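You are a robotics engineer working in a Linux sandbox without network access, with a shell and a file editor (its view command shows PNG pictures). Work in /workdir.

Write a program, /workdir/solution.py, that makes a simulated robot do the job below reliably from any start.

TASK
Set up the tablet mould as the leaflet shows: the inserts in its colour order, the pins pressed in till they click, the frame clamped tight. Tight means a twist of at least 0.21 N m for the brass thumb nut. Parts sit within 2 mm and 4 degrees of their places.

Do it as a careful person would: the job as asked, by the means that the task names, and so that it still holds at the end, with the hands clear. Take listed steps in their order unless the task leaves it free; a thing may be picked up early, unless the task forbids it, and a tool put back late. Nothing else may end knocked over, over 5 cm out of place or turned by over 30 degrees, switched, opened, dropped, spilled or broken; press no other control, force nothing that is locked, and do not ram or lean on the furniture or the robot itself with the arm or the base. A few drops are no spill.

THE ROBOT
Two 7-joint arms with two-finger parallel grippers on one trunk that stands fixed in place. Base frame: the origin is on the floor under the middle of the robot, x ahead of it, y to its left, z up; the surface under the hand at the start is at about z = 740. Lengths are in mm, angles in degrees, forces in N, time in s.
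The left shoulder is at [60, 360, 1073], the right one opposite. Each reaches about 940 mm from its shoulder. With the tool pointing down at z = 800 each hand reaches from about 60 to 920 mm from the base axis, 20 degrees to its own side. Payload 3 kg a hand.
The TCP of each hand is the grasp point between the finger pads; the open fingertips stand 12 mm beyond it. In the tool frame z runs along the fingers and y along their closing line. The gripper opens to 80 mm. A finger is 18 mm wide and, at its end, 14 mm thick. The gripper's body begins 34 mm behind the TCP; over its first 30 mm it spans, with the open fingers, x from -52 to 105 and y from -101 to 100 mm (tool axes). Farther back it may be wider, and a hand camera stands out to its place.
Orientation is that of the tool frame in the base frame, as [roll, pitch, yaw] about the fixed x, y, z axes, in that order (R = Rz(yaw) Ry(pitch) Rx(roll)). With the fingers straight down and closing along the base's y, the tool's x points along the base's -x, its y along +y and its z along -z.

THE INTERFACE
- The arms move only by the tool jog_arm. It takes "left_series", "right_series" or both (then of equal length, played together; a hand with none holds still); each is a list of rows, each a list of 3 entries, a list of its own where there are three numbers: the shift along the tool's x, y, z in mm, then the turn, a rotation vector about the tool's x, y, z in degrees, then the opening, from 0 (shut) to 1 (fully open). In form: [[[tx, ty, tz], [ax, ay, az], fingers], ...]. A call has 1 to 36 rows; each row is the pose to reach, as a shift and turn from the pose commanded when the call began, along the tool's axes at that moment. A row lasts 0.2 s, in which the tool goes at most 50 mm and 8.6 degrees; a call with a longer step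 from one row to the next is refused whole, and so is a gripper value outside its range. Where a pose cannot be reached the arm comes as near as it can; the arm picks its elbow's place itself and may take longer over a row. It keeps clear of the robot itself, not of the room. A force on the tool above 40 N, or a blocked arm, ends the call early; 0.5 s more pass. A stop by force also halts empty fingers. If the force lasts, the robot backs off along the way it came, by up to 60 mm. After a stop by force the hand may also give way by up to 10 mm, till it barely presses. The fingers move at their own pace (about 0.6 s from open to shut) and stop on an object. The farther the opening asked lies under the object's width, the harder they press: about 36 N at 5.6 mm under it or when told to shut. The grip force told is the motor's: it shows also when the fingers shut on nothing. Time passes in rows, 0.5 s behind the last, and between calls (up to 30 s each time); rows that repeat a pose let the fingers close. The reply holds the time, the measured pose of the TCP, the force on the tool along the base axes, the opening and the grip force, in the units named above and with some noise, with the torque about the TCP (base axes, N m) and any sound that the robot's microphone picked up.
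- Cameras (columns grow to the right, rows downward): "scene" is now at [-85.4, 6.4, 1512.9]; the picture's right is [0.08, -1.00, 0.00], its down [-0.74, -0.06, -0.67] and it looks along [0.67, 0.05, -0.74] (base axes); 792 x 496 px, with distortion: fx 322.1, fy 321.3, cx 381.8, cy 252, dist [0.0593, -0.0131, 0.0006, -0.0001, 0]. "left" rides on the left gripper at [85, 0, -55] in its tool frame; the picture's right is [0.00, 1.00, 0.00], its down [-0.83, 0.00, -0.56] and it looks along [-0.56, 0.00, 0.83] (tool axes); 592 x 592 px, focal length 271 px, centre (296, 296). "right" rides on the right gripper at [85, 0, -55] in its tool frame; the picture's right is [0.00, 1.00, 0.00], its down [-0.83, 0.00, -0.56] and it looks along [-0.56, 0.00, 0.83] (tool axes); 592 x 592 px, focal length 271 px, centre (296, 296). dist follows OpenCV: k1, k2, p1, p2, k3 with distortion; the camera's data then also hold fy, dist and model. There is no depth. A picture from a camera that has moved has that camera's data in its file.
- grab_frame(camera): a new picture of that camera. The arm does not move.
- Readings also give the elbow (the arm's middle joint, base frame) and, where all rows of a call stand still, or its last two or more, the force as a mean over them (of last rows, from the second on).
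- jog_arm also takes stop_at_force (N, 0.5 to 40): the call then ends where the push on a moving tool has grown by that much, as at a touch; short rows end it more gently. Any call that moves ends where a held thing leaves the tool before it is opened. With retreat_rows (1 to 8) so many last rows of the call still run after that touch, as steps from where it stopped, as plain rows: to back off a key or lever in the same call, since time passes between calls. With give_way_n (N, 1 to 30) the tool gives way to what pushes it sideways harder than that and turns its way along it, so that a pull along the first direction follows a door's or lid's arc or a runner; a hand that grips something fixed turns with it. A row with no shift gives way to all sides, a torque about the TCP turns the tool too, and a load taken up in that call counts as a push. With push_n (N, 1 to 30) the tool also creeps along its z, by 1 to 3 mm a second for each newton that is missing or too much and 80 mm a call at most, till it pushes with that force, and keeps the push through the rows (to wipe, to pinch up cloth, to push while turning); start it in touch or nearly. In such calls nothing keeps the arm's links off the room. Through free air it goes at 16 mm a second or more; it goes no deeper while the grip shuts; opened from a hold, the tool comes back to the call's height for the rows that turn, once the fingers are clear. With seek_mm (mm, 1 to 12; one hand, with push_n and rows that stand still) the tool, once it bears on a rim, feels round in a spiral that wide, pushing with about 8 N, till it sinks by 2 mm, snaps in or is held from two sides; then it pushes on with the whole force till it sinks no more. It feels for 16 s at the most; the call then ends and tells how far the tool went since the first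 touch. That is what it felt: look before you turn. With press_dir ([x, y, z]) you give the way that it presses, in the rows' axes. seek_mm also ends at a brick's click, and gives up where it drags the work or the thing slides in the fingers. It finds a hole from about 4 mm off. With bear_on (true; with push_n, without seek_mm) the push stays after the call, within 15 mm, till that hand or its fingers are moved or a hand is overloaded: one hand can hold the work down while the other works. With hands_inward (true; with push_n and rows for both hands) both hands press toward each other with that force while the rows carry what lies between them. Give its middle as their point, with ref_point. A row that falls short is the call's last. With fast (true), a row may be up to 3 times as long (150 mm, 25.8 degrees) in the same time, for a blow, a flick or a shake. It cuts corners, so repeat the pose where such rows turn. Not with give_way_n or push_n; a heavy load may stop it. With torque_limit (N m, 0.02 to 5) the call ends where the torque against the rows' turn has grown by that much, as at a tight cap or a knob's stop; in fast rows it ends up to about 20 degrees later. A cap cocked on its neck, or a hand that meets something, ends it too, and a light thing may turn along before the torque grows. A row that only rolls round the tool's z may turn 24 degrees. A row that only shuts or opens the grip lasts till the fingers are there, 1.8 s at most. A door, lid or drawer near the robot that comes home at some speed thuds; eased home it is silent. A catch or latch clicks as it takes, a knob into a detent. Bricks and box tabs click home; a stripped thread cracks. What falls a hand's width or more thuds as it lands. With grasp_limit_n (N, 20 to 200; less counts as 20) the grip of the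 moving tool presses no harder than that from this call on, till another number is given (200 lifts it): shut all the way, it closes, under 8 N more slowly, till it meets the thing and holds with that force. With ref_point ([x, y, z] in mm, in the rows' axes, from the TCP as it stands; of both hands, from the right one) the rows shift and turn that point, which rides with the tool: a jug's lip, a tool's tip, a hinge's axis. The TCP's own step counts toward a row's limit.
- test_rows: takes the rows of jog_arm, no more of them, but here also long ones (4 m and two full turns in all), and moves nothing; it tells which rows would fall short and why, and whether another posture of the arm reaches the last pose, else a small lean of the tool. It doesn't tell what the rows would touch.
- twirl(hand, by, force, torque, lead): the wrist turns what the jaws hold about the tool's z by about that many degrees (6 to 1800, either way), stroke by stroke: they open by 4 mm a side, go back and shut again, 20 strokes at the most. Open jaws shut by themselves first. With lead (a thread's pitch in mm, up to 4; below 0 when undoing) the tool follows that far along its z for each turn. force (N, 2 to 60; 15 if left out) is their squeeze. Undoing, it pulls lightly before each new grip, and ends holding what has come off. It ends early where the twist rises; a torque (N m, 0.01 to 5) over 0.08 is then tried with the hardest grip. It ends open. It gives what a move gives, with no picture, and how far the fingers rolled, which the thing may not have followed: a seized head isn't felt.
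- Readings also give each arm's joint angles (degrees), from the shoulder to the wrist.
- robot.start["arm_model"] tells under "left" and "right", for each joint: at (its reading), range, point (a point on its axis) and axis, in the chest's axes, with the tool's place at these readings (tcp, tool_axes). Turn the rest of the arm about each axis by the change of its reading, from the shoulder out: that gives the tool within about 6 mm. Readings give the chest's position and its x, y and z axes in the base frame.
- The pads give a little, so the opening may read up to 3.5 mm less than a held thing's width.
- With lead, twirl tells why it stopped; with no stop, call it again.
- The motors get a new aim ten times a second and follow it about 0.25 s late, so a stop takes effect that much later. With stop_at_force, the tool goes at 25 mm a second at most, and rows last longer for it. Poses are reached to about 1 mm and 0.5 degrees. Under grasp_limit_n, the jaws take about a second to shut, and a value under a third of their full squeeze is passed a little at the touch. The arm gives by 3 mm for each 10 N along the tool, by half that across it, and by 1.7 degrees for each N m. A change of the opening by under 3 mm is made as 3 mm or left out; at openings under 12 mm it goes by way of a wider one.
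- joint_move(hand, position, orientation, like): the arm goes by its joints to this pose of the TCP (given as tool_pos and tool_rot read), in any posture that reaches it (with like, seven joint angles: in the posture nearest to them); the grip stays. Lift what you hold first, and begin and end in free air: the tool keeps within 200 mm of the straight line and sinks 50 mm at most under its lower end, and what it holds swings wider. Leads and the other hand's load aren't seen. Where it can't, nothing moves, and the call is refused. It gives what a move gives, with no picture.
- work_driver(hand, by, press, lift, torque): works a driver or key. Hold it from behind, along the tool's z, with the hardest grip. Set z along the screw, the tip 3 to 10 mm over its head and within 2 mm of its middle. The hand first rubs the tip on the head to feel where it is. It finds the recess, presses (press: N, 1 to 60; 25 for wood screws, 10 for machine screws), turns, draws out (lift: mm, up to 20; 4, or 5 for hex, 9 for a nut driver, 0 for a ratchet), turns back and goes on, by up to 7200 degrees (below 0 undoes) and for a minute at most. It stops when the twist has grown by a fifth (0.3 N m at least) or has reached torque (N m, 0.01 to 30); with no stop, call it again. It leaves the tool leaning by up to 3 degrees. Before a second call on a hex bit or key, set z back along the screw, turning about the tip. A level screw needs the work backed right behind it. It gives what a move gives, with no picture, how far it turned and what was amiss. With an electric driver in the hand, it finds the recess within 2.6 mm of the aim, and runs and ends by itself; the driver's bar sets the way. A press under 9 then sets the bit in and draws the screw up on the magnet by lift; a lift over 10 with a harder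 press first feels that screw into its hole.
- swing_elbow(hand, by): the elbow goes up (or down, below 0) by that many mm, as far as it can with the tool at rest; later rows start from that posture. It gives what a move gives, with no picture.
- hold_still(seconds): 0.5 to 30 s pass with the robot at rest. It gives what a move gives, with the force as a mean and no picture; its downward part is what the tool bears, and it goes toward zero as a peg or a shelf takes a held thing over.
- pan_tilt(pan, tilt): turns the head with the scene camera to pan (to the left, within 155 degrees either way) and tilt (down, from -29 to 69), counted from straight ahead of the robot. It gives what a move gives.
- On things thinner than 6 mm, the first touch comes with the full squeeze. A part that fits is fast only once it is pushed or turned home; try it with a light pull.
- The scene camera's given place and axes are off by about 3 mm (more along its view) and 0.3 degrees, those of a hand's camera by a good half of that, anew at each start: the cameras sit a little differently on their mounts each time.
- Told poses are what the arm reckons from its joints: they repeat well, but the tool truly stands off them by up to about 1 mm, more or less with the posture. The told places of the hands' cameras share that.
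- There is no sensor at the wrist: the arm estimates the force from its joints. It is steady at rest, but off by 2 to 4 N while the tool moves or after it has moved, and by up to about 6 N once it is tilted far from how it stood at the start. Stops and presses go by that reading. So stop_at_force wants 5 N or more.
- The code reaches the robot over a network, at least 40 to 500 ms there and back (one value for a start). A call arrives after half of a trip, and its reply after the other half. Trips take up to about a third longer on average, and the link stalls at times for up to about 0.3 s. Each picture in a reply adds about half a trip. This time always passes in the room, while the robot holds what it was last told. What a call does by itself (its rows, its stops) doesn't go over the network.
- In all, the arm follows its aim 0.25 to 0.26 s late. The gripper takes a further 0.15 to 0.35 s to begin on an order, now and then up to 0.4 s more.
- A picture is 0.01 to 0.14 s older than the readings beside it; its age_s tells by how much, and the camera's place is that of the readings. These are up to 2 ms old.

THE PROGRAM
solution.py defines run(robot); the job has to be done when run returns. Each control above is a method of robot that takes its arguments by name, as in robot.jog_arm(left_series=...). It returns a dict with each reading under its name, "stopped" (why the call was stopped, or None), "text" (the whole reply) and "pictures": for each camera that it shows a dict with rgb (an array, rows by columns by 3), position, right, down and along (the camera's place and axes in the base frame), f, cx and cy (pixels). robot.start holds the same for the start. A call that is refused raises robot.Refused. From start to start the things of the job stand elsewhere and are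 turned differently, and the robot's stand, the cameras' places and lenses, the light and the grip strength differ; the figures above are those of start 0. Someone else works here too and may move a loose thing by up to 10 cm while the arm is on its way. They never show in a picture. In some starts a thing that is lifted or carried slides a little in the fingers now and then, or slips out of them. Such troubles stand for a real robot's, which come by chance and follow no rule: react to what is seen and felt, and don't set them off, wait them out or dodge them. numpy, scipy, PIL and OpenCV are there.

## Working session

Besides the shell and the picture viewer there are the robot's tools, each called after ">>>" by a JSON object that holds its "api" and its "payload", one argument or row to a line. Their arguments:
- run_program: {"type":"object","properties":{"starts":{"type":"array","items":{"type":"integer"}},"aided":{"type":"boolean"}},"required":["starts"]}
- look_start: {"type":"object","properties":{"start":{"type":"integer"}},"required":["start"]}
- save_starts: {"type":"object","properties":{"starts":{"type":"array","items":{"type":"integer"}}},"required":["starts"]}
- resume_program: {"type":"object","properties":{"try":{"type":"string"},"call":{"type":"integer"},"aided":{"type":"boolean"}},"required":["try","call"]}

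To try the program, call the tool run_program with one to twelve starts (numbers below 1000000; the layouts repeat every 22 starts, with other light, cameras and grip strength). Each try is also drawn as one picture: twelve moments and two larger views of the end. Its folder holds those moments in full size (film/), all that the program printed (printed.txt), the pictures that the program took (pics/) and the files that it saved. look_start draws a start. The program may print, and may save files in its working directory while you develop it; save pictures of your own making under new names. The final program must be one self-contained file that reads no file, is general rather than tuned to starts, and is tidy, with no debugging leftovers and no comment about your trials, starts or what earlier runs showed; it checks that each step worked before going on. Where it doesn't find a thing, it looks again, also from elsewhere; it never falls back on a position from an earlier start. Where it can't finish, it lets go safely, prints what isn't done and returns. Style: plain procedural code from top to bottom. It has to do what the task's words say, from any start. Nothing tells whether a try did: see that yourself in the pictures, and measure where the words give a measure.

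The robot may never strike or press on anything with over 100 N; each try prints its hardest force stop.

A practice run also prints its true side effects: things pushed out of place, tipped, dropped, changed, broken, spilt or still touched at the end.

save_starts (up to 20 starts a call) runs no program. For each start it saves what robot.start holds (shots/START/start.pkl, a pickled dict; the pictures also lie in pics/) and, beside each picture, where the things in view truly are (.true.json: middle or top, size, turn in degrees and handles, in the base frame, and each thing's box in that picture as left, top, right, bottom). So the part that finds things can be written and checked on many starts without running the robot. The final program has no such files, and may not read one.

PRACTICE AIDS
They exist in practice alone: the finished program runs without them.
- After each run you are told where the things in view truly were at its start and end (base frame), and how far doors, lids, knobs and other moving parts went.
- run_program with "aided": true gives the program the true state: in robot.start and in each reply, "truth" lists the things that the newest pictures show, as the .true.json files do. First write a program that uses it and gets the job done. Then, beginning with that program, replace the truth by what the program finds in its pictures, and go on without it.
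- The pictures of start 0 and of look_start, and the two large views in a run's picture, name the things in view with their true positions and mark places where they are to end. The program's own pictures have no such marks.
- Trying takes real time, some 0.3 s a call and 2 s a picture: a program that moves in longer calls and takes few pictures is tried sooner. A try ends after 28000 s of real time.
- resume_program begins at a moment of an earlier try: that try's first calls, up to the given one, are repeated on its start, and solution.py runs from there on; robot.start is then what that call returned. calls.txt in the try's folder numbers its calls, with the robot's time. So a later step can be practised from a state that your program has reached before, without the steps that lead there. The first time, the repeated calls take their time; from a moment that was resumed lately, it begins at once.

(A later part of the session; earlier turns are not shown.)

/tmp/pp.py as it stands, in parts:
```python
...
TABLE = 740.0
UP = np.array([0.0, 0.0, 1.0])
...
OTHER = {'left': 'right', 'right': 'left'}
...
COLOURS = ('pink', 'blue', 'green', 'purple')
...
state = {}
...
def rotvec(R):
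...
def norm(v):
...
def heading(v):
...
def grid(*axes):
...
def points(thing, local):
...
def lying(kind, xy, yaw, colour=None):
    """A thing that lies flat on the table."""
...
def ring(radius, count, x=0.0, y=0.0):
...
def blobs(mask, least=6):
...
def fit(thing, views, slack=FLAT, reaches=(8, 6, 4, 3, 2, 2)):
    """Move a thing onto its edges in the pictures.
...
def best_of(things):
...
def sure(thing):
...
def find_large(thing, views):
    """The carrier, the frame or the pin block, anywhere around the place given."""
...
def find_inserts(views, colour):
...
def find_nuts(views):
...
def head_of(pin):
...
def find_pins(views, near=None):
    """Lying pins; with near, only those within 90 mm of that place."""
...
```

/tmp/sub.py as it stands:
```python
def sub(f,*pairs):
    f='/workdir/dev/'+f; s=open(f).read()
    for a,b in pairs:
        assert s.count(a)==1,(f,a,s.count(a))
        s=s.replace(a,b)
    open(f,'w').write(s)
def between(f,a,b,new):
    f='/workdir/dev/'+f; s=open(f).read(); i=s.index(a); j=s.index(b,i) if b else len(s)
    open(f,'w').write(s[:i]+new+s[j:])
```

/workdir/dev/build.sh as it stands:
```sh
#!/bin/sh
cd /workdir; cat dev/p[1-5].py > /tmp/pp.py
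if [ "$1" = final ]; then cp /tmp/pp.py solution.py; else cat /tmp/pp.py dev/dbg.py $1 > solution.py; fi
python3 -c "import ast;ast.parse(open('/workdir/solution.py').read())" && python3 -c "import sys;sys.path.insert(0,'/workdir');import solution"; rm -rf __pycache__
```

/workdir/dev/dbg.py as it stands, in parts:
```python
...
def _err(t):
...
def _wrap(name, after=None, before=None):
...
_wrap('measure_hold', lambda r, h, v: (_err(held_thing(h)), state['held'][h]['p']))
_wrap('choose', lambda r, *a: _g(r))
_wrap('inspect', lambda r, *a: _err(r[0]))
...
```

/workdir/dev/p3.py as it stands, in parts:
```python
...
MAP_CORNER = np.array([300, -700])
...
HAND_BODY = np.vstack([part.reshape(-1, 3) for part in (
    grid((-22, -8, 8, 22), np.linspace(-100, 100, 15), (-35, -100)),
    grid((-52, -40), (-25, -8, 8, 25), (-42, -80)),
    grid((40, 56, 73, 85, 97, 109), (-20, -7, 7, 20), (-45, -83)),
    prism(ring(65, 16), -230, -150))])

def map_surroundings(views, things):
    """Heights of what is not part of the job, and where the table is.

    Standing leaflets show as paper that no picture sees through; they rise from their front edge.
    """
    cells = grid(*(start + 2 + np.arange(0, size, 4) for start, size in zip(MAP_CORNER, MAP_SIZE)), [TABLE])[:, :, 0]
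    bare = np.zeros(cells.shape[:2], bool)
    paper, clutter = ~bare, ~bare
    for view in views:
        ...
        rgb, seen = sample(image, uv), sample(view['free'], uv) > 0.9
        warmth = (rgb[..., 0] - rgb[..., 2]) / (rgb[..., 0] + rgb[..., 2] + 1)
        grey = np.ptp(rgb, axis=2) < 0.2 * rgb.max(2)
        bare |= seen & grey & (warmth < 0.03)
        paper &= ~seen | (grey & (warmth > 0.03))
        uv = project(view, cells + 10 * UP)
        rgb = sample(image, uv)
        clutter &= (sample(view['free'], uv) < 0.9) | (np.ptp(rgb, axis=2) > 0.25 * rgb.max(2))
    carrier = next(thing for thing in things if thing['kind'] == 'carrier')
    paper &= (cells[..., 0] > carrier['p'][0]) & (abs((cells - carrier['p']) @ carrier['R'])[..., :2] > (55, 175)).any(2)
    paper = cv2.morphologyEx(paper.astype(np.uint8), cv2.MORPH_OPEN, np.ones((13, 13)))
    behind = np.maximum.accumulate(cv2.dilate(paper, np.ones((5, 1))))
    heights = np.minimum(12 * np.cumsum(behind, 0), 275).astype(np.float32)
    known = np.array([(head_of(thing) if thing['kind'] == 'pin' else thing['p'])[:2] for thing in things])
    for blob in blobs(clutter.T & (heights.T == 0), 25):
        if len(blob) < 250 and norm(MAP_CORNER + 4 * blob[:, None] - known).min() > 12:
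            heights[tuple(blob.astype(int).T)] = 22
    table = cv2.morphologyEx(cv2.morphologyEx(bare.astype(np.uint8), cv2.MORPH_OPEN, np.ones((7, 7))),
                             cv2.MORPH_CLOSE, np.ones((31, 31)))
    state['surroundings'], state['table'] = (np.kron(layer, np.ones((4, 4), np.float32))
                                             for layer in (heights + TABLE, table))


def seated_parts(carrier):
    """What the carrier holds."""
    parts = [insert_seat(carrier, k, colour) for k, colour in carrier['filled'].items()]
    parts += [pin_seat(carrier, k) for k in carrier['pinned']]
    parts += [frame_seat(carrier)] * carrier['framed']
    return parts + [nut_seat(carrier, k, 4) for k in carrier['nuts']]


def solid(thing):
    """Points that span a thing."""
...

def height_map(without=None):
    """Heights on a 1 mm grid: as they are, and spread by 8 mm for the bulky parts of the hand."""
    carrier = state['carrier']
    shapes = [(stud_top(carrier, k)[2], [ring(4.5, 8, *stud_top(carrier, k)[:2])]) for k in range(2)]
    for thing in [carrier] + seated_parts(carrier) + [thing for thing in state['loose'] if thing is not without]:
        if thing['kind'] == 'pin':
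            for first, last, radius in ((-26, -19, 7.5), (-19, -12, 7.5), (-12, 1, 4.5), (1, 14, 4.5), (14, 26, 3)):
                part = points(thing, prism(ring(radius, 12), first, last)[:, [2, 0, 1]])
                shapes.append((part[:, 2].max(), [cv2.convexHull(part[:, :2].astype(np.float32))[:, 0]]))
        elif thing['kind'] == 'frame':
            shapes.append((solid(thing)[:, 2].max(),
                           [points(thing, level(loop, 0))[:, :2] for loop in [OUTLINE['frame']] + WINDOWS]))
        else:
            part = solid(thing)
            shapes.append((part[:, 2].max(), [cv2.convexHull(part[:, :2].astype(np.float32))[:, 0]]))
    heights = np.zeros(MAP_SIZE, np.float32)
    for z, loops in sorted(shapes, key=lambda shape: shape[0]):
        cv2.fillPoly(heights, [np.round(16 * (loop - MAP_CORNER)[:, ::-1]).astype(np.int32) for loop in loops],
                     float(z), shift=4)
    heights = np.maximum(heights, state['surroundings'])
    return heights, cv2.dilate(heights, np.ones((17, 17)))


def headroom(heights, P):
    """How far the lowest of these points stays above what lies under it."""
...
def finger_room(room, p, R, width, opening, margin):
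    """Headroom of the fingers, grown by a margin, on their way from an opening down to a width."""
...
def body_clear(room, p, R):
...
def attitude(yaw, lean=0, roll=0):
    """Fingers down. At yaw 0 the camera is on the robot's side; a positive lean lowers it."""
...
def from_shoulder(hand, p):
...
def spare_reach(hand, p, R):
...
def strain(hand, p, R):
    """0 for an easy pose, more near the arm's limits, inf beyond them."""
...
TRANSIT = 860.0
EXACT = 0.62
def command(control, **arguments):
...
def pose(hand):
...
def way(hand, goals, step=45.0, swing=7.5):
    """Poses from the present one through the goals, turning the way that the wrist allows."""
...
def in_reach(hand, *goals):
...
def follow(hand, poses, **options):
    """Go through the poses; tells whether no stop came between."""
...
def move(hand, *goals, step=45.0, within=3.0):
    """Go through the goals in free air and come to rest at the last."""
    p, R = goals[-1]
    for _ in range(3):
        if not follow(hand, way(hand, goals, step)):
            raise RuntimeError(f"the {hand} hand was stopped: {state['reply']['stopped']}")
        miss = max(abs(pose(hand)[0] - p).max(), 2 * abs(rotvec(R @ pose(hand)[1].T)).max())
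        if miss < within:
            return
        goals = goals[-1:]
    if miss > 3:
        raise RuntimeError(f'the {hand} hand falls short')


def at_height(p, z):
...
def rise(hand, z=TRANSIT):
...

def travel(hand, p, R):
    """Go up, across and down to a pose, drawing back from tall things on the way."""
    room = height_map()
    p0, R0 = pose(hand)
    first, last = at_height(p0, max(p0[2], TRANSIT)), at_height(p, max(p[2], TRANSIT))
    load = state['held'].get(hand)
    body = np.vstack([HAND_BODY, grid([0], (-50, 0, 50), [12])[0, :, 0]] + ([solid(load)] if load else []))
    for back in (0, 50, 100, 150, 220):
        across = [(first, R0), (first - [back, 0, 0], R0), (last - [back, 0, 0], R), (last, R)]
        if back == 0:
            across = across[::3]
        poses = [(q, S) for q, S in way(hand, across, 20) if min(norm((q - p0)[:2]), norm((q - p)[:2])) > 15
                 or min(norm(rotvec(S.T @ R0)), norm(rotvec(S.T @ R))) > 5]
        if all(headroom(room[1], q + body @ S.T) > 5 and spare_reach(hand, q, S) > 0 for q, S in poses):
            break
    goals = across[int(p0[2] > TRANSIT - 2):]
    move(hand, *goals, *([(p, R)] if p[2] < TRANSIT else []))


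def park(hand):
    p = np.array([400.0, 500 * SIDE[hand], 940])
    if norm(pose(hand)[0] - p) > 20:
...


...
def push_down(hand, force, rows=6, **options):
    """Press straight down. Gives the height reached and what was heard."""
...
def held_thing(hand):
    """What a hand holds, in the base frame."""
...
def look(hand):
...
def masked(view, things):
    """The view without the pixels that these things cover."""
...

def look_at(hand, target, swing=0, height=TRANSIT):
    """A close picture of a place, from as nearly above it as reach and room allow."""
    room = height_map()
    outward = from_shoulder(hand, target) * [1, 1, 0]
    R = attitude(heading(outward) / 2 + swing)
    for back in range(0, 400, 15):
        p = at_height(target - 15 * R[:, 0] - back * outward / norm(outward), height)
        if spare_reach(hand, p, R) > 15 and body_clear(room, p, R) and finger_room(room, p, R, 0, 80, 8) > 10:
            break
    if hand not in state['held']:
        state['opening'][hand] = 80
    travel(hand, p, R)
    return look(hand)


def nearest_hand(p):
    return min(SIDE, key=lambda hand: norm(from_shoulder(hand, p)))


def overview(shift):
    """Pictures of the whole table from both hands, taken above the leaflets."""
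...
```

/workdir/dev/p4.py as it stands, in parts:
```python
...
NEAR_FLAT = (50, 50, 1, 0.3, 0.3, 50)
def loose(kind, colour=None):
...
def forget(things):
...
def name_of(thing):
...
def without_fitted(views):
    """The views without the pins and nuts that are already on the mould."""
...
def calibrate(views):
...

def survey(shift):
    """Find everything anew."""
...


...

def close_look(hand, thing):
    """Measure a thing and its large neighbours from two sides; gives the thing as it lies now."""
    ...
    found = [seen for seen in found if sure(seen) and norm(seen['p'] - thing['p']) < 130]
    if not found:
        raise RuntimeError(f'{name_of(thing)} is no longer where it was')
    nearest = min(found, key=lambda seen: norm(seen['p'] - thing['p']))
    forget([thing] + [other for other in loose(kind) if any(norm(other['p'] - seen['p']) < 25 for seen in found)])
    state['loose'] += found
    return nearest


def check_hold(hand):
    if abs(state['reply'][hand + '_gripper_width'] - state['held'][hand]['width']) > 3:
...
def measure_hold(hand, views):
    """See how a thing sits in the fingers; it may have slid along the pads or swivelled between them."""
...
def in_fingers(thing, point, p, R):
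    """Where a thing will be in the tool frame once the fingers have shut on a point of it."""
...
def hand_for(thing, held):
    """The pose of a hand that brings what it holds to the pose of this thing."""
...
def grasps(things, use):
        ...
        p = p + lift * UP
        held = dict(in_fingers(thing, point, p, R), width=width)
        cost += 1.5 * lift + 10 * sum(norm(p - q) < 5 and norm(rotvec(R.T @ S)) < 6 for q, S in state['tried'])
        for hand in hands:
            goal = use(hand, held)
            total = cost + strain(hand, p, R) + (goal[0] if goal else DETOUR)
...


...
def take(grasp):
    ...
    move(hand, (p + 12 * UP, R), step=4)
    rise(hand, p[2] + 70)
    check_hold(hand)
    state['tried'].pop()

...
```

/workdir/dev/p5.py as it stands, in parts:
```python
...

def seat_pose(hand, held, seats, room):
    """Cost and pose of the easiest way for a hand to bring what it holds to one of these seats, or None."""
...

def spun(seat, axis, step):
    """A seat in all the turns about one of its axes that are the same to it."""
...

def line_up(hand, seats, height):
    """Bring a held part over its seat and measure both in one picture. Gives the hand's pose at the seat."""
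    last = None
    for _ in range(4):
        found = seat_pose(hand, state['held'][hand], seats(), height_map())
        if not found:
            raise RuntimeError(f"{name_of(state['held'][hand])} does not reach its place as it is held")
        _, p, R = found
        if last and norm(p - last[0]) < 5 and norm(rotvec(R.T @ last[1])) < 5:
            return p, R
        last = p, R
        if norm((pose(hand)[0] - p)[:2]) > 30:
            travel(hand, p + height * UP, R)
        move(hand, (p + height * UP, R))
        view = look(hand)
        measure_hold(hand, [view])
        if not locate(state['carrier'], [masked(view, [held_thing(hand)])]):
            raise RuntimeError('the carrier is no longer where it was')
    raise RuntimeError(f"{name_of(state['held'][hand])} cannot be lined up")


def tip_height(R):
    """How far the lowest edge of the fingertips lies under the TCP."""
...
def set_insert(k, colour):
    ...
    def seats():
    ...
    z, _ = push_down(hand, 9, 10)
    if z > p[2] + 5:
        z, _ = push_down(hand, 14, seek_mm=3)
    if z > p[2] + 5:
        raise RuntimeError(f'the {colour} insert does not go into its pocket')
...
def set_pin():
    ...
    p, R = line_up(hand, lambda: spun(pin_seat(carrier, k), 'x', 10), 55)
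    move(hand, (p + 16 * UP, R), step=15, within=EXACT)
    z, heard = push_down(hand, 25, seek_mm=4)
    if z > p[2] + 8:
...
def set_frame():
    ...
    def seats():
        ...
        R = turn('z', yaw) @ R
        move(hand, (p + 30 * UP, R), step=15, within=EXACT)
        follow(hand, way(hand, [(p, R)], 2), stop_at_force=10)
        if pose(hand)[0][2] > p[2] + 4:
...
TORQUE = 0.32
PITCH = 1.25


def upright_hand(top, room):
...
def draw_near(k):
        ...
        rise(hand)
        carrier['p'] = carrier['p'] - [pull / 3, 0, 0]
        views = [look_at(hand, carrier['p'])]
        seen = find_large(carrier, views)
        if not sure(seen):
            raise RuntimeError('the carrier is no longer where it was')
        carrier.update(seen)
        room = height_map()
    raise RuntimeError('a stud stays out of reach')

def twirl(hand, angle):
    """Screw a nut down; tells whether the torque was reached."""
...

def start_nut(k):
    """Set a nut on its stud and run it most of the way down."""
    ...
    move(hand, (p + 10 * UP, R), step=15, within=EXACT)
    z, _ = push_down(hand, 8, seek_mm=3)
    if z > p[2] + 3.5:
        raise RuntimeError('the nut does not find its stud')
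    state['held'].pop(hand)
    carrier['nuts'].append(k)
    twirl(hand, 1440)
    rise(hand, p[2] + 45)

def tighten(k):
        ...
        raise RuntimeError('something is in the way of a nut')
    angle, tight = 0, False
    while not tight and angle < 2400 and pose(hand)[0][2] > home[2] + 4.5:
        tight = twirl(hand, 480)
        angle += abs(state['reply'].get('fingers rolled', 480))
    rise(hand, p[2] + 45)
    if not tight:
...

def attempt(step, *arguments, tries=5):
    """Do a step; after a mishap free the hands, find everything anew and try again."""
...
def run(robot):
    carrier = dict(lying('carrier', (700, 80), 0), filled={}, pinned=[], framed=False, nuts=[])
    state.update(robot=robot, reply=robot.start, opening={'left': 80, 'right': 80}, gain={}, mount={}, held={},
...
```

View /workdir/start0/pics/000_right.png

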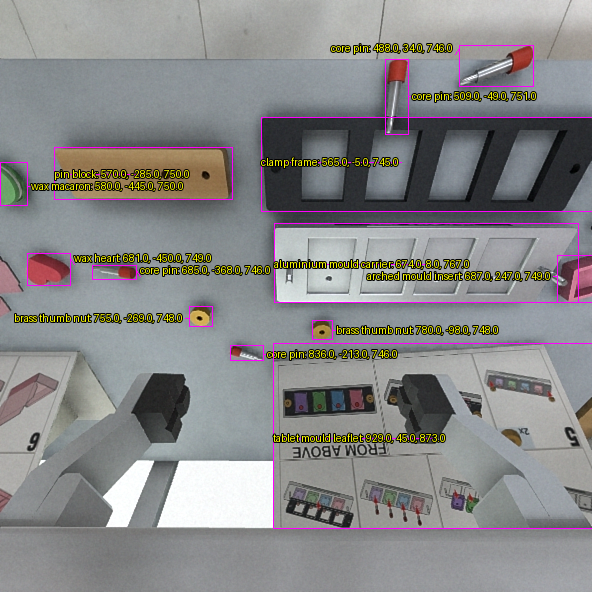

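```bash
cd /workdir; cat > /tmp/e1.py <<'EOF'
exec(open('/tmp/sub.py').read())
# ---- map: clutter apart
sub('p3.py',
("def map_surroundings(views, things):", "def map_surroundings(views):"),
("""    carrier = next(thing for thing in things if thing['kind'] == 'carrier')
""", """    carrier = state['carrier']
"""),
("""    known = np.array([(head_of(thing) if thing['kind'] == 'pin' else thing['p'])[:2] for thing in things])
    for blob in blobs(clutter.T & (heights.T == 0), 25):
        if len(blob) < 250 and norm(MAP_CORNER + 4 * blob[:, None] - known).min() > 12:
            heights[tuple(blob.astype(int).T)] = 22
""", """    state['clutter'] = [MAP_CORNER + 2 + 4 * blob for blob in blobs(clutter.T & (heights.T == 0), 25) if len(blob) < 250]
"""),
("""def seated_parts(carrier):""", """def account_for(things):
    \"\"\"Strike the patches that these things explain off the list of strange objects.\"\"\"
    known = np.array([(head_of(thing) if thing['kind'] == 'pin' else thing['p'])[:2] for thing in things])
    state['clutter'] = [patch for patch in state['clutter'] if norm(patch[:, None] - known).min() > 12]


def seated_parts(carrier):"""),
("""def height_map(without=None):""", """def footprint(P):
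    return cv2.convexHull(P[:, :2].astype(np.float32))[:, 0]


def height_map(without=None):"""),
("""    for thing in [carrier] + seated_parts(carrier) + [thing""", """    shapes += [(TABLE + 22, [footprint((patch[:, None] + ring(2.8, 4)).reshape(-1, 2))]) for patch in state['clutter']]
    for thing in [carrier] + seated_parts(carrier) + [thing"""),
("""[cv2.convexHull(part[:, :2].astype(np.float32))[:, 0]]))
        elif""", """[footprint(part)]))
        elif"""),
("""            part = solid(thing)
            shapes.append((part[:, 2].max(), [cv2.convexHull(part[:, :2].astype(np.float32))[:, 0]]))""",
"""            shapes.append((solid(thing)[:, 2].max(), [footprint(solid(thing))]))"""),
("""    for _ in range(3):
        if not follow(hand, way(hand, goals, step)):""", """    for _ in range(3):
        if not follow(hand, way(hand, goals, step)):"""),
)
between('p3.py', 'def travel(', 'def park(', '''def travel(hand, p, R):
    """Go up, across and down to a pose, drawing back from tall things on the way. Loads are carried low."""
    room = height_map()
    p0, R0 = pose(hand)
    load = state['held'].get(hand)
    body = np.vstack([HAND_BODY, grid([0], (-50, 0, 50), [12])[0, :, 0]] + ([solid(load)] if load else []))
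    routes = [(z, 0, 14) for z in np.arange(790, TRANSIT, 10) if load]
    for z, back, margin in routes + [(TRANSIT, back, 5) for back in (0, 50, 100, 150, 220)]:
        first, last = at_height(p0, max(p0[2], z)), at_height(p, max(p[2], z))
        across = [(first, R0), (first - [back, 0, 0], R0), (last - [back, 0, 0], R), (last, R)][::1 if back else 3]
        poses = [(q, S) for q, S in way(hand, across, 20) if min(norm((q - p0)[:2]), norm((q - p)[:2])) > 15
                 or min(norm(rotvec(S.T @ R0)), norm(rotvec(S.T @ R))) > 5]
        if all(headroom(room[1], q + body @ S.T) > margin and (q + body @ S.T)[:, 2].min() > TABLE + 2 * margin
               and spare_reach(hand, q, S) > 0 for q, S in poses):
            break
    move(hand, *across[int(p0[2] > z - 2):], *([(p, R)] if p[2] < z else []), step=30 if load else 45)


''')
between('p3.py', 'def look_at(', 'def nearest_hand(', '''def look_at(hand, target, swing=0, height=TRANSIT):
    """A close picture of a place, from as nearly above it as reach and room allow."""
    room = height_map()
    outward = from_shoulder(hand, target) * [1, 1, 0]
    R = attitude(heading(outward) / 2 + swing)
    for back in range(0, 400, 15):
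        p = at_height(target - 15 * R[:, 0] - back * outward / norm(outward), height)
        if (spare_reach(hand, p, R) > 15 and body_clear(room, p, R) and finger_room(room, p, R, 0, 80, 8) > 10
                and in_reach(hand, (p, R))):
            break
    if hand not in state['held']:
        state['opening'][hand] = 80
    travel(hand, p, R)
    return look(hand)


''')
between('p4.py', 'def survey(', 'def close_look(', '''def take_note(things):
    """Add these to the loose things, but none that would hang in the air."""
    state['loose'] += things
    account_for([state['carrier']] + state['loose'])
    forget([thing for thing in things if headroom(height_map(thing)[1], solid(thing)) > 6])


def survey(shift):
    """Find everything anew."""
    carrier = state['carrier']
    views = overview(shift)
    if not state['mount']:
        calibrate(views + state['first views'])
    seen = find_large(carrier, views)
    moved = sure(seen) and (not sure(carrier) or 12 < norm(seen['p'] - carrier['p']) < 150)
    if moved:
        carrier.update(seen)
    if not sure(carrier):
        raise RuntimeError('the carrier is not to be seen')
    views = without_fitted(views)
    found = [find_large(lying('block', carrier['p'] - [110, 290, 0], 0, 'wood'), views)]
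    if not carrier['framed']:
        found.append(find_large(lying('frame', carrier['p'] - [100, 0, 0], 0), views))
    found += [best_of(find_inserts(views, colour)) for colour in COLOURS if colour not in carrier['filled'].values()]
    map_surroundings(views)
    state['loose'] = []
    take_note([thing for thing in found + find_nuts(views) + find_pins(views) if sure(thing)])
    if moved:
        find_carrier()


def put_flat(thing, seen):
    thing.update(lying(thing['kind'], seen['p'], heading(seen['R'][:, 0]), thing['colour']), match=seen['match'])


def find_carrier():
    """Search for the carrier in close pictures of both its ends."""
    carrier, views = state['carrier'], []
    for y in (80, -80):
        place = points(carrier, [0, y, 0])
        hand = nearest_hand(place)
        park(OTHER[hand])
        views.append(look_at(hand, place, height=900))
    seen = find_large(carrier, views)
    if not sure(seen):
        raise RuntimeError('the carrier is not to be seen')
    put_flat(carrier, seen)


def locate(thing, views, least=0.0):
    """Bring the place of the carrier, the frame or the block up to date; tells whether it was seen there."""
    seen = fit(thing, views, NEAR_FLAT)
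    if seen['match'] < 0.72:
        other = find_large(thing, views)
        if other['match'] > seen['match'] + 0.04 and norm(other['p'] - thing['p']) < 20:
            seen = fit(other, views, NEAR_FLAT)
        elif other['match'] > seen['match'] + 0.1:
            return False
    if not sure(seen) or seen['match'] < least:
        return False
    put_flat(thing, seen)
    return True


''')
sub('p4.py',
("""    nearest = min(found, key=lambda seen: norm(seen['p'] - thing['p']))
    forget([thing] + [other for other in loose(kind) if any(norm(other['p'] - seen['p']) < 25 for seen in found)])
    state['loose'] += found
    return nearest
""", """    return min(found, key=lambda seen: norm(seen['p'] - thing['p']))
"""),
("""    if not found:
        raise RuntimeError(f'{name_of(thing)} is no longer where it was')
""", """    forget([thing] + [other for other in loose(kind) if any(norm(other['p'] - seen['p']) < 25 for seen in found)])
    take_note(found)
    found = [seen for seen in loose(kind) if any(seen is other for other in found)]
    if not found:
        raise RuntimeError(f'{name_of(thing)} is no longer where it was')
"""),
("""        held = dict(in_fingers(thing, point, p, R), width=width)
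""", """        held = dict(in_fingers(thing, point, p, R), width=width)
        if thing['kind'] == 'pin' and yaw % 90 and headroom(room[0], p + solid(held) @ R.T) < -4:
            continue
"""),
("""    rise(hand, p[2] + 70)
    check_hold(hand)""", """    rise(hand, p[2] + 28)
    check_hold(hand)"""),
)
between('p5.py', 'def seat_pose(', 'def spun(', '''def seat_poses(hand, held, seats, room):
    """The ways for a hand to bring what it holds to one of these seats: cost, pose and number, easiest first."""
    ways = []
    for n, seat in enumerate(seats):
        p, R = hand_for(seat, held)
        cost = strain(hand, p, R)
        if hand in state['held']:
            cost += norm(rotvec(pose(hand)[1].T @ R)) / 100
        width = held['width'] - 8 * (held['width'] > 48)
        if cost < np.inf and body_clear(room, p, R) and finger_room(room, p, R, width, width + 5, 0) > -2:
            ways.append((cost, p, R, n))
    return sorted(ways, key=lambda found: found[0])


def seat_pose(hand, held, seats, room):
    return next((found[:3] for found in seat_poses(hand, held, seats, room)), None)


''')
between('p5.py', 'def line_up(', 'def tip_height(', '''def line_up(hand, seats, height):
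    """Bring a held part over its seat and measure both in one picture. Gives the hand's pose at the seat."""
    for _ in range(4):
        for _, p, R, n in seat_poses(hand, state['held'][hand], seats(), height_map()):
            if in_reach(hand, (p + height * UP, R), (p, R)):
                break
        else:
            raise RuntimeError(f"{name_of(state['held'][hand])} does not reach its place as it is held")
        if norm((pose(hand)[0] - p)[:2]) > 30:
            travel(hand, p + height * UP, R)
        move(hand, (p + height * UP, R))
        view = look(hand)
        measure_hold(hand, [view])
        if not locate(state['carrier'], [masked(view, [held_thing(hand)])]):
            raise RuntimeError('the carrier is no longer where it was')
        q, S = hand_for(seats()[n], state['held'][hand])
        if norm(q - p) < 5 and norm(rotvec(S.T @ R)) < 5:
            return q, S
    raise RuntimeError(f"{name_of(state['held'][hand])} cannot be lined up")


''')
sub('p5.py',
("""    if z > p[2] + 5:
        z, _ = push_down(hand, 14, seek_mm=3)
    if z > p[2] + 5:""", """    if z > p[2] + 3.2:
        z, _ = push_down(hand, 14, seek_mm=3)
    if z > p[2] + 4:"""),
("""    move(hand, (p + 16 * UP, R), step=15, within=EXACT)
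    z, heard = push_down(hand, 25, seek_mm=4)""", """    move(hand, (p + 30 * UP, R), step=15, within=EXACT)
    z, heard = push_down(hand, 25, seek_mm=4)"""),
("""    z, _ = push_down(hand, 8, seek_mm=3)
    if z > p[2] + 3.5:
        raise""", """    z, _ = push_down(hand, 8, 10)
    if z > p[2] + 3.5:
        z, _ = push_down(hand, 8, seek_mm=3)
    if z > p[2] + 3.5:
        raise"""),
("""    twirl(hand, 1440)
    rise(hand, p[2] + 45)""", """    twirl(hand, RUN_DOWN)
    rise(hand, p[2] + 45)"""),
("PITCH = 1.25\n", "PITCH = 1.25\nRUN_DOWN = 1750\n"),
("""        carrier['p'] = carrier['p'] - [pull / 3, 0, 0]
        views = [look_at(hand, carrier['p'])]
        seen = find_large(carrier, views)
        if not sure(seen):
            raise RuntimeError('the carrier is no longer where it was')
        carrier.update(seen)
""", """        find_carrier()
"""),
("""    angle, tight = 0, False
    while not tight and angle < 2400 and pose(hand)[0][2] > home[2] + 4.5:
        tight = twirl(hand, 480)
        angle += abs(state['reply'].get('fingers rolled', 480))
""", """    angle, tight = twirl(hand, 1500)
"""),
("carrier = dict(lying('carrier', (700, 80), 0), filled={}", "carrier = dict(lying('carrier', (700, 80), 0), match=0, filled={}"),
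("def attempt(step, *arguments, tries=5):", "def attempt(step, *arguments, tries=6):"),
)
between('p5.py', 'def twirl(', 'def start_nut(', '''def twirl(hand, most):
    """Screw a nut down by this angle at most. Gives the angle turned and whether the torque was reached."""
    angle, tight = 0, False
    while not tight and angle < most - 30:
        reply = command('twirl', hand=hand, by=min(most - angle, 900), lead=PITCH, torque=TORQUE, force=25)
        state['opening'][hand] = reply[hand + '_gripper_width']
        tight = 'torque asked' in str(reply['stopped'])
        angle += max(abs(reply.get('fingers rolled', 0)), 0 if tight else 100)
    return angle, tight


''')
sub('dbg.py', ("_wrap('choose'", "_wrap('find_carrier', lambda r: _err(state['carrier']))\n_wrap('choose'"))
EOF
python3 /tmp/e1.py && dev/build.sh; grep -n "twirl\|twi " runs/018_start*/log.txt runs/016*/log.txt | cut -c1-330 | head; cat /tmp/hdr.py; cat dev/data.py
```

```text
runs/018_start0/log.txt:534: 365  641.1    . twi l 0 [669.5 159.7 806.6] y124.4 t2.1 F [1.  0.6 1. ] w 41.2 {'hand': 'left', 'by': 1440, 'lead': 1.25, 'torque': 0.32, 'force': 25} {'fingers rolled': 1060.0, 'strokes': 7}  Tz -0.02
import sys,os,time; sys.path.insert(0,'/workdir/dev')
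os.system('cat /workdir/dev/p[1-9].py > /tmp/pp.py'); sys.path.insert(0,'/tmp')
from data import *; import pp; from pp import *
np.set_printoptions(precision=1,suppress=True,linewidth=170)
def err(t,T):
    c=[u for u in T if u['kind']==t['kind'] and u['colour']==t['colour']]
    if not c: return 'NO %s %.2f'%(t['p'],t['match'])
    u=min(c,key=lambda u:norm(u['p']-t['p'])); d=norm(u['p']-t['p'])
    a=wrap(heading(t['R'][:,0])-heading(u['R'][:,0])); a=a if t['kind']=='carrier' else (a+90)%180-90
    if t['kind']=='pin': a=np.degrees(np.arcsin(t['R'][2,0]))-(u['tilt']-90)
    return ('%.1f'%d if d<15 else 'FALSE%s'%t['p'][:2].round())+('/%.1f'%a if t['kind']!='nut' else '')+'(%.2f)'%t['match']
def crop(v,t,things,r=45,S=240):
    c=project(v,t['p']); rad=v['f']*r/((t['p']-v['C'])@v['M'][2]); o=c-rad; s=S/(2*rad)
    im=cv2.warpAffine(np.clip(v['image'],0,255).astype(np.uint8),np.array([[s,0,-(o[0]-.5)*s-.5],[0,s,-(o[1]-.5)*s-.5]]),(S,S),flags=cv2.INTER_CUBIC)
    for u in things: draw(pp,v,u,im,o,s,(0,255,0))
    return im
import glob, pickle, json, numpy as np
from PIL import Image
from scipy.spatial.transform import Rotation as Rot
def survey(s, run='013'):
    d=f'/workdir/runs/{run}_start{s}/'
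    M=pickle.load(open(d+'meta.pkl','rb')); F=sorted(glob.glob(d+'pics/*.png'))[3:]
    out=[]
    for m,f in zip(M,F):
        if m['cam']=='scene': continue
        m['rgb']=np.array(Image.open(f).convert('RGB')); m['file']=f; out.append(m)
    return out
def shots(s):
    st=pickle.load(open(f'/workdir/shots/{s}/start.pkl','rb')); out=[]
    for h in ('left','right'):
        m=dict(st['pictures'][h]); m['cam']=h; m['opening']=80; m['tag']='start'
        m['tool']=(np.array(st[h+'_tool_pos']),Rot.from_euler('xyz',st[h+'_tool_rot'],degrees=True).as_matrix())
        t=json.load(open(f'/workdir/shots/{s}/pics/000_{h}.true.json')); m['truth']=t if isinstance(t,list) else t.get('things',t)
        m['file']=f'/workdir/shots/{s}/pics/000_{h}.png'; out.append(m)
    return out
SURVEY=[0,2,7,8,12,15,16,21]
NAMES={'carrier':('carrier',None),'clamp':('frame',None),'pin block':('block','wood'),'arched':('insert','pink'),'pointed':('insert','blue'),'oval':('insert','green'),'oblong':('insert','purple'),'thumb nut':('nut','brass'),'core pin':('pin','red')}
def true_things(truth):
    out=[]
    for t in truth:
        if 'yaw' not in t: continue
        for k,(kind,col) in NAMES.items():
            if k in t['name'] and 'leaflet' not in t['name']:
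                p=np.array(t['centre'],float)
                if kind=='carrier': p[2]=751
                out.append({'kind':kind,'colour':col,'p':p,'R':Rot.from_euler('z',t['yaw']+90,degrees=True).as_matrix(),'tilt':t.get('tilt')})
    return out
def draw(P,v,thing,im,o=(0,0),s=1,col=(255,0,0)):
    import cv2
    for (A,B),n,sg in P.edges(thing,v):
        for a,b in zip(P.project(v,A),P.project(v,B)):
            if max(abs(a).max(),abs(b).max())<2000: cv2.line(im,tuple(((a+0.5-o)*s).astype(int).tolist()),tuple(((b+0.5-o)*s).astype(int).tolist()),col,1)
def views(P,s,run='013'):
    ms=survey(s,run); P.state['gain']={}; P.state['mount']={}
    for h in P.SIDE:
        P.state['mount'][h]=np.median([P.mount_error(P.make_view(m,h,*m['tool'],80))[0] for m in [m for m in ms if m['cam']==h][:3]],0)
    vs=[]
    for m in ms:
        v=P.make_view(m,m['cam'],*m['tool'],m['opening']); v['tag']=m['tag']; v['truth']=true_things(m['truth']); v['raw']=m['truth']; vs.append(v)
    return vs
```

>>> {"api": "run_program", "payload": {
  "starts": [0,3,13,17],
  "aided": true
}}

```text
start 0: the program ran to its end; ended at 724 s after 479 calls; force stops 0; side effects: gang core1 is still touched; picture: runs/019_start0/film.png
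truly, at the start (base frame, mm): aluminium mould carrier middle [674.0, 8.0, 767.0], turned -90.0 degrees; arched mould insert middle [687.0, 247.0, 749.0], turned 22.0 degrees; pointed mould insert middle [536.0, 347.0, 749.0], turned 179.0 degrees; oval mould insert middle [593.0, 233.0, 749.0], turned -86.0 degrees; oblong mould insert middle [740.0, 347.0, 749.0], turned -116.0 degrees; clamp frame middle [565.0, -5.0, 745.0], turned -90.0 degrees; core pin middle [488.0, 34.0, 746.0], turned 17.0 degrees; core pin middle [836.0, -213.0, 746.0], turned 60.0 degrees; core pin middle [685.0, -368.0, 746.0], turned -90.0 degrees; core pin middle [509.0, -49.0, 751.0], turned -161.0 degrees; brass thumb nut middle [755.0, -269.0, 748.0], turned 48.0 degrees; brass thumb nut middle [780.0, -98.0, 748.0], turned 117.0 degrees; pin block middle [570.0, -285.0, 750.0], turned -90.0 degrees; wax macaron middle [580.0, -445.0, 750.0], turned -90.0 degrees; tablet mould leaflet middle [929.0, 45.0, 873.0], turned -84.0 degrees; wax heart middle [681.0, -450.0, 749.0], turned -78.0 degrees
truly, at the end (base frame, mm): aluminium mould carrier middle [672.0, 8.0, 767.0], turned -89.0 degrees; arched mould insert middle [671.0, 111.0, 763.0], turned -90.0 degrees; pointed mould insert middle [672.0, 43.0, 763.0], turned -89.0 degrees; oval mould insert middle [673.0, -26.0, 763.0], turned -90.0 degrees; oblong mould insert middle [674.0, -94.0, 763.0], turned -89.0 degrees; clamp frame middle [565.0, -5.0, 745.0], turned -90.0 degrees; core pin middle [692.0, -93.0, 772.0], turned 163.0 degrees; core pin middle [687.0, -31.0, 840.0], turned -43.0 degrees; core pin middle [690.0, 43.0, 772.0], turned 3.0 degrees; brass thumb nut middle [755.0, -269.0, 748.0], turned 48.0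 degrees; brass thumb nut middle [780.0, -98.0, 748.0], turned 117.0 degrees; tablet mould leaflet middle [929.0, 45.0, 873.0], turned -84.0 degrees; pink gift box right front ear middle [554.0, -568.0, 741.0], turned to -0.0 degrees (shut 90.0, open 0.0); wax macaron middle [580.0, -445.0, 750.0], turned -90.0 degrees; pink gift box right side middle [554.0, -648.0, 741.0], turned to 0.0 degrees (shut 90.0, open 0.0); pin block middle [570.0, -285.0, 750.0], turned -90.0 degrees
truly, parts that move: pink gift box right front ear turns from 90 (shut) to 0 (open) degrees: -0 at the start, -0 to -0 on the way, -0 at the end; pink gift box right side turns from 90 (shut) to 0 (open) degrees: 0 at the start, 0 to 0 on the way, 0 at the end; pink gift box inner wall turns from 90 (shut) to 0 (open) degrees: 0 at the start, 0 to 0 on the way, 0 at the end
Trouble: the pin does not find its hole
Trouble: the pin does not find its hole
Trouble: the right hand was stopped: stopped in row 6 (right hand): the held thing left the tool; the commanded pose is now the measured one
Trouble: the pin does not find its hole
Trouble: there is no place to lay the red pin down
Trouble: there is no place to lay the red pin down
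Trouble: there is no place to lay the red pin down
Trouble: there is no place to lay the red pin down
Trouble: there is no place to lay the red pin down
Not done: the pins, the frame, the nuts
The hands could not be cleared: there is no place to lay the red pin down
t 723.8 calls 479 pics 105

start 3: the program ran to its end; ended at 1090 s after 548 calls; force stops 0; side effects: none; picture: runs/019_start3/film.png
truly, at the start (base frame, mm): aluminium mould carrier middle [686.0, 37.0, 767.0], turned -88.0 degrees; arched mould insert middle [682.0, 326.0, 749.0], turned -79.0 degrees; pointed mould insert middle [596.0, 415.0, 749.0], turned 97.0 degrees; oval mould insert middle [545.0, 320.0, 749.0], turned 104.0 degrees; oblong mould insert middle [771.0, 363.0, 749.0], turned 2.0 degrees; clamp frame middle [550.0, 48.0, 745.0], turned -92.0 degrees; core pin middle [807.0, -370.0, 746.0], turned 144.0 degrees; core pin middle [730.0, -286.0, 746.0], turned -173.0 degrees; core pin middle [618.0, -181.0, 746.0], turned 163.0 degrees; core pin middle [745.0, -199.0, 746.0], turned 68.0 degrees; brass thumb nut middle [798.0, -183.0, 748.0], turned -154.0 degrees; brass thumb nut middle [688.0, -202.0, 748.0], turned -139.0 degrees; pin block middle [570.0, -235.0, 750.0], turned -90.0 degrees; wax macaron middle [580.0, -395.0, 750.0], turned -90.0 degrees; wax heart middle [681.0, -400.0, 749.0], turned -78.0 degrees; pink gift box inner wall middle [650.0, -474.0, 741.0], turned to 0.0 degrees (shut 90.0, open 0.0)
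truly, at the end (base frame, mm): aluminium mould carrier middle [685.0, 37.0, 767.0], turned -88.0 degrees; arched mould insert middle [681.0, 139.0, 763.0], turned -88.0 degrees; pointed mould insert middle [684.0, 71.0, 763.0], turned -88.0 degrees; oval mould insert middle [687.0, 3.0, 763.0], turned -87.0 degrees; oblong mould insert middle [690.0, -65.0, 763.0], turned -88.0 degrees; clamp frame middle [685.0, 37.0, 777.0], turned -88.0 degrees; core pin middle [702.0, 72.0, 772.0], turned -36.0 degrees; core pin middle [705.0, 4.0, 772.0], turned -107.0 degrees; core pin middle [708.0, -64.0, 772.0], turned 75.0 degrees; core pin middle [699.0, 140.0, 772.0], turned -64.0 degrees; brass thumb nut middle [679.0, 188.0, 790.0], turned -122.0 degrees; brass thumb nut middle [692.0, -114.0, 790.0], turned 142.0 degrees; pink gift box right front ear middle [554.0, -518.0, 741.0], turned to -0.0 degrees (shut 90.0, open 0.0); pink gift box right side middle [554.0, -598.0, 741.0], turned to 0.0 degrees (shut 90.0, open 0.0); wax macaron middle [580.0, -395.0, 750.0], turned -90.0 degrees; pink gift box right back ear middle [554.0, -676.0, 741.0], turned to 0.0 degrees (shut 90.0, open 0.0)
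truly, parts that move: pink gift box inner wall turns from 90 (shut) to 0 (open) degrees: 0 at the start, 0 to 0 on the way, 0 at the end; pink gift box right front ear turns from 90 (shut) to 0 (open) degrees: -0 at the start, -0 to -0 on the way, -0 at the end; pink gift box right side turns from 90 (shut) to 0 (open) degrees: 0 at the start, 0 to 0 on the way, 0 at the end; pink gift box right back ear turns from 90 (shut) to 0 (open) degrees: 0 at the start, 0 to 0 on the way, 0 at the end; pink gift box wall top turns from 90 (shut) to 0 (open) degrees: -0 at the start, -0 to -0 on the way, -0 at the end; pink gift box left front ear turns from 90 (shut) to 0 (open) degrees: -0 at the start, -0 to -0 on the way, -0 at the end; pink gift box front wall turns from 90 (shut) to 0 (open) degrees: -0 at the start, -0 to -0 on the way, -0 at the end
Trouble: the blue insert does not reach its place as it is held
Trouble: the green insert does not reach its place as it is held
Trouble: the red pin is not to be seen
Trouble: the red pin is not to be seen
The mould is set up: pink, blue, green, purple
t 1089.9 calls 548 pics 116

start 13: the program ran to its end; ended at 351 s after 235 calls; force stops 0; side effects: none; picture: runs/019_start13/film.png
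truly, at the start (base frame, mm): aluminium mould carrier middle [809.0, 148.0, 767.0], turned -90.0 degrees; arched mould insert middle [774.0, 378.0, 749.0], turned -156.0 degrees; pointed mould insert middle [661.0, 485.0, 749.0], turned 126.0 degrees; oval mould insert middle [638.0, 377.0, 749.0], turned 22.0 degrees; oblong mould insert middle [771.0, 476.0, 749.0], turned -92.0 degrees; clamp frame middle [689.0, 141.0, 745.0], turned -90.0 degrees; core pin middle [732.0, -166.0, 746.0], turned -84.0 degrees; core pin middle [728.0, -244.0, 746.0], turned 124.0 degrees; core pin middle [608.0, 89.0, 746.0], turned 116.0 degrees; core pin middle [766.0, -91.0, 746.0], turned 158.0 degrees; brass thumb nut middle [902.0, -117.0, 748.0], turned -97.0 degrees; brass thumb nut middle [834.0, -168.0, 748.0], turned 160.0 degrees; pin block middle [670.0, -135.0, 750.0], turned -90.0 degrees; wax macaron middle [680.0, -295.0, 750.0], turned -90.0 degrees
truly, at the end (base frame, mm): aluminium mould carrier middle [809.0, 149.0, 767.0], turned -90.0 degrees; arched mould insert middle [808.0, 251.0, 763.0], turned -90.0 degrees; pointed mould insert middle [809.0, 183.0, 763.0], turned -90.0 degrees; oval mould insert middle [809.0, 115.0, 763.0], turned -90.0 degrees; oblong mould insert middle [810.0, 47.0, 763.0], turned -90.0 degrees; clamp frame middle [689.0, 141.0, 745.0], turned -90.0 degrees; core pin middle [732.0, -166.0, 746.0], turned -84.0 degrees; core pin middle [728.0, -244.0, 746.0], turned 124.0 degrees; core pin middle [608.0, 89.0, 746.0], turned 116.0 degrees; core pin middle [766.0, -91.0, 746.0], turned 158.0 degrees; brass thumb nut middle [902.0, -117.0, 748.0], turned -97.0 degrees; brass thumb nut middle [834.0, -168.0, 748.0], turned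 160.0 degrees; pink gift box right side middle [654.0, -498.0, 741.0], turned to 0.0 degrees (shut 90.0, open 0.0); pink gift box right back ear middle [654.0, -576.0, 741.0], turned to 0.0 degrees (shut 90.0, open 0.0); pink gift box right front ear middle [654.0, -419.0, 741.0], turned to -0.0 degrees (shut 90.0, open 0.0); pink gift box right lid wing middle [664.0, -653.0, 741.0], turned to 0.0 degrees (shut 90.0, open 0.0)
truly, parts that move: pink gift box right front ear turns from 90 (shut) to 0 (open) degrees: -0 at the start, -0 to -0 on the way, -0 at the end; pink gift box right side turns from 90 (shut) to 0 (open) degrees: 0 at the start, 0 to 0 on the way, 0 at the end; pink gift box right back ear turns from 90 (shut) to 0 (open) degrees: 0 at the start, 0 to 0 on the way, 0 at the end; pink gift box right lid wing turns from 90 (shut) to 0 (open) degrees: 0 at the start, 0 to 0 on the way, 0 at the end; pink gift box inner wall turns from 90 (shut) to 0 (open) degrees: 0 at the start, 0 to 0 on the way, 0 at the end
Trouble: the purple insert does not sit right
Trouble: there is no way to take the purple insert
Trouble: there is no way to take the purple insert
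Trouble: there is no way to take the purple insert
Trouble: there is no way to take the purple insert
Trouble: there is no way to take the purple insert
Not done: the inserts, the pins, the frame, the nuts
t 351.3 calls 235 pics 62

start 17: the program ran to its end; ended at 1538 s after 712 calls; force stops 0; side effects: none; picture: runs/019_start17/film.png
truly, at the start (base frame, mm): aluminium mould carrier middle [640.0, 45.0, 767.0], turned -90.0 degrees; arched mould insert middle [512.0, 323.0, 749.0], turned -80.0 degrees; pointed mould insert middle [698.0, 298.0, 749.0], turned -157.0 degrees; oval mould insert middle [682.0, 406.0, 749.0], turned -38.0 degrees; oblong mould insert middle [573.0, 432.0, 749.0], turned 156.0 degrees; clamp frame middle [522.0, 80.0, 745.0], turned -92.0 degrees; core pin middle [653.0, -219.0, 746.0], turned -116.0 degrees; core pin middle [588.0, -311.0, 746.0], turned -170.0 degrees; core pin middle [457.0, -8.0, 746.0], turned -161.0 degrees; core pin middle [721.0, -90.0, 746.0], turned 171.0 degrees; brass thumb nut middle [709.0, -170.0, 748.0], turned 14.0 degrees; brass thumb nut middle [826.0, -257.0, 748.0], turned 124.0 degrees; pin block middle [520.0, -235.0, 750.0], turned -90.0 degrees; wax macaron middle [530.0, -395.0, 750.0], turned -90.0 degrees; wax heart middle [631.0, -400.0, 749.0], turned -78.0 degrees; pink gift box inner wall middle [600.0, -474.0, 741.0], turned to 0.0 degrees (shut 90.0, open 0.0)
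truly, at the end (base frame, mm): aluminium mould carrier middle [640.0, 44.0, 767.0], turned -90.0 degrees; arched mould insert middle [640.0, 146.0, 763.0], turned -90.0 degrees; pointed mould insert middle [640.0, 78.0, 763.0], turned -90.0 degrees; oval mould insert middle [640.0, 10.0, 763.0], turned -90.0 degrees; oblong mould insert middle [640.0, -58.0, 763.0], turned -90.0 degrees; clamp frame middle [640.0, 43.0, 783.0], turned -90.0 degrees; core pin middle [658.0, 78.0, 772.0], turned -47.0 degrees; core pin middle [658.0, 146.0, 772.0], turned -46.0 degrees; core pin middle [657.0, -58.0, 772.0], turned 59.0 degrees; core pin middle [658.0, 10.0, 772.0], turned -115.0 degrees; brass thumb nut middle [648.0, 261.0, 748.0], turned -67.0 degrees; brass thumb nut middle [639.0, -107.0, 789.0], turned -120.0 degrees; pink gift box right front ear middle [504.0, -518.0, 741.0], turned to -0.0 degrees (shut 90.0, open 0.0); pink gift box right side middle [504.0, -598.0, 741.0], turned to 0.0 degrees (shut 90.0, open 0.0); wax macaron middle [530.0, -395.0, 750.0], turned -90.0 degrees; pink gift box wall top middle [600.0, -497.0, 741.0], turned to -0.0 degrees (shut 90.0, open 0.0)
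truly, parts that move: pink gift box inner wall turns from 90 (shut) to 0 (open) degrees: 0 at the start, 0 to 0 on the way, 0 at the end; pink gift box right front ear turns from 90 (shut) to 0 (open) degrees: -0 at the start, -0 to -0 on the way, -0 at the end; pink gift box right side turns from 90 (shut) to 0 (open) degrees: 0 at the start, 0 to 0 on the way, 0 at the end; pink gift box wall top turns from 90 (shut) to 0 (open) degrees: -0 at the start, -0 to -0 on the way, -0 at the end; pink gift box left front ear turns from 90 (shut) to 0 (open) degrees: -0 at the start, -0 to -0 on the way, -0 at the end
Trouble: the right hand was stopped: stopped in row 4 (right hand): the held thing left the tool; the commanded pose is now the measured one
Trouble: the red pin is not to be seen
Trouble: the red pin is not to be seen
Trouble: the red pin is not to be seen
Trouble: the left hand was stopped: stopped in row 4 (left hand): the held thing left the tool; the commanded pose is now the measured one
Trouble: a nut is not on its stud
Trouble: the carrier is no longer where it was
Trouble: the carrier is no longer where it was
Trouble: the carrier is no longer where it was
Trouble: the carrier is no longer where it was
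Trouble: the carrier is not to be seen
Not done: the nuts
t 1537.7 calls 712 pics 159
```

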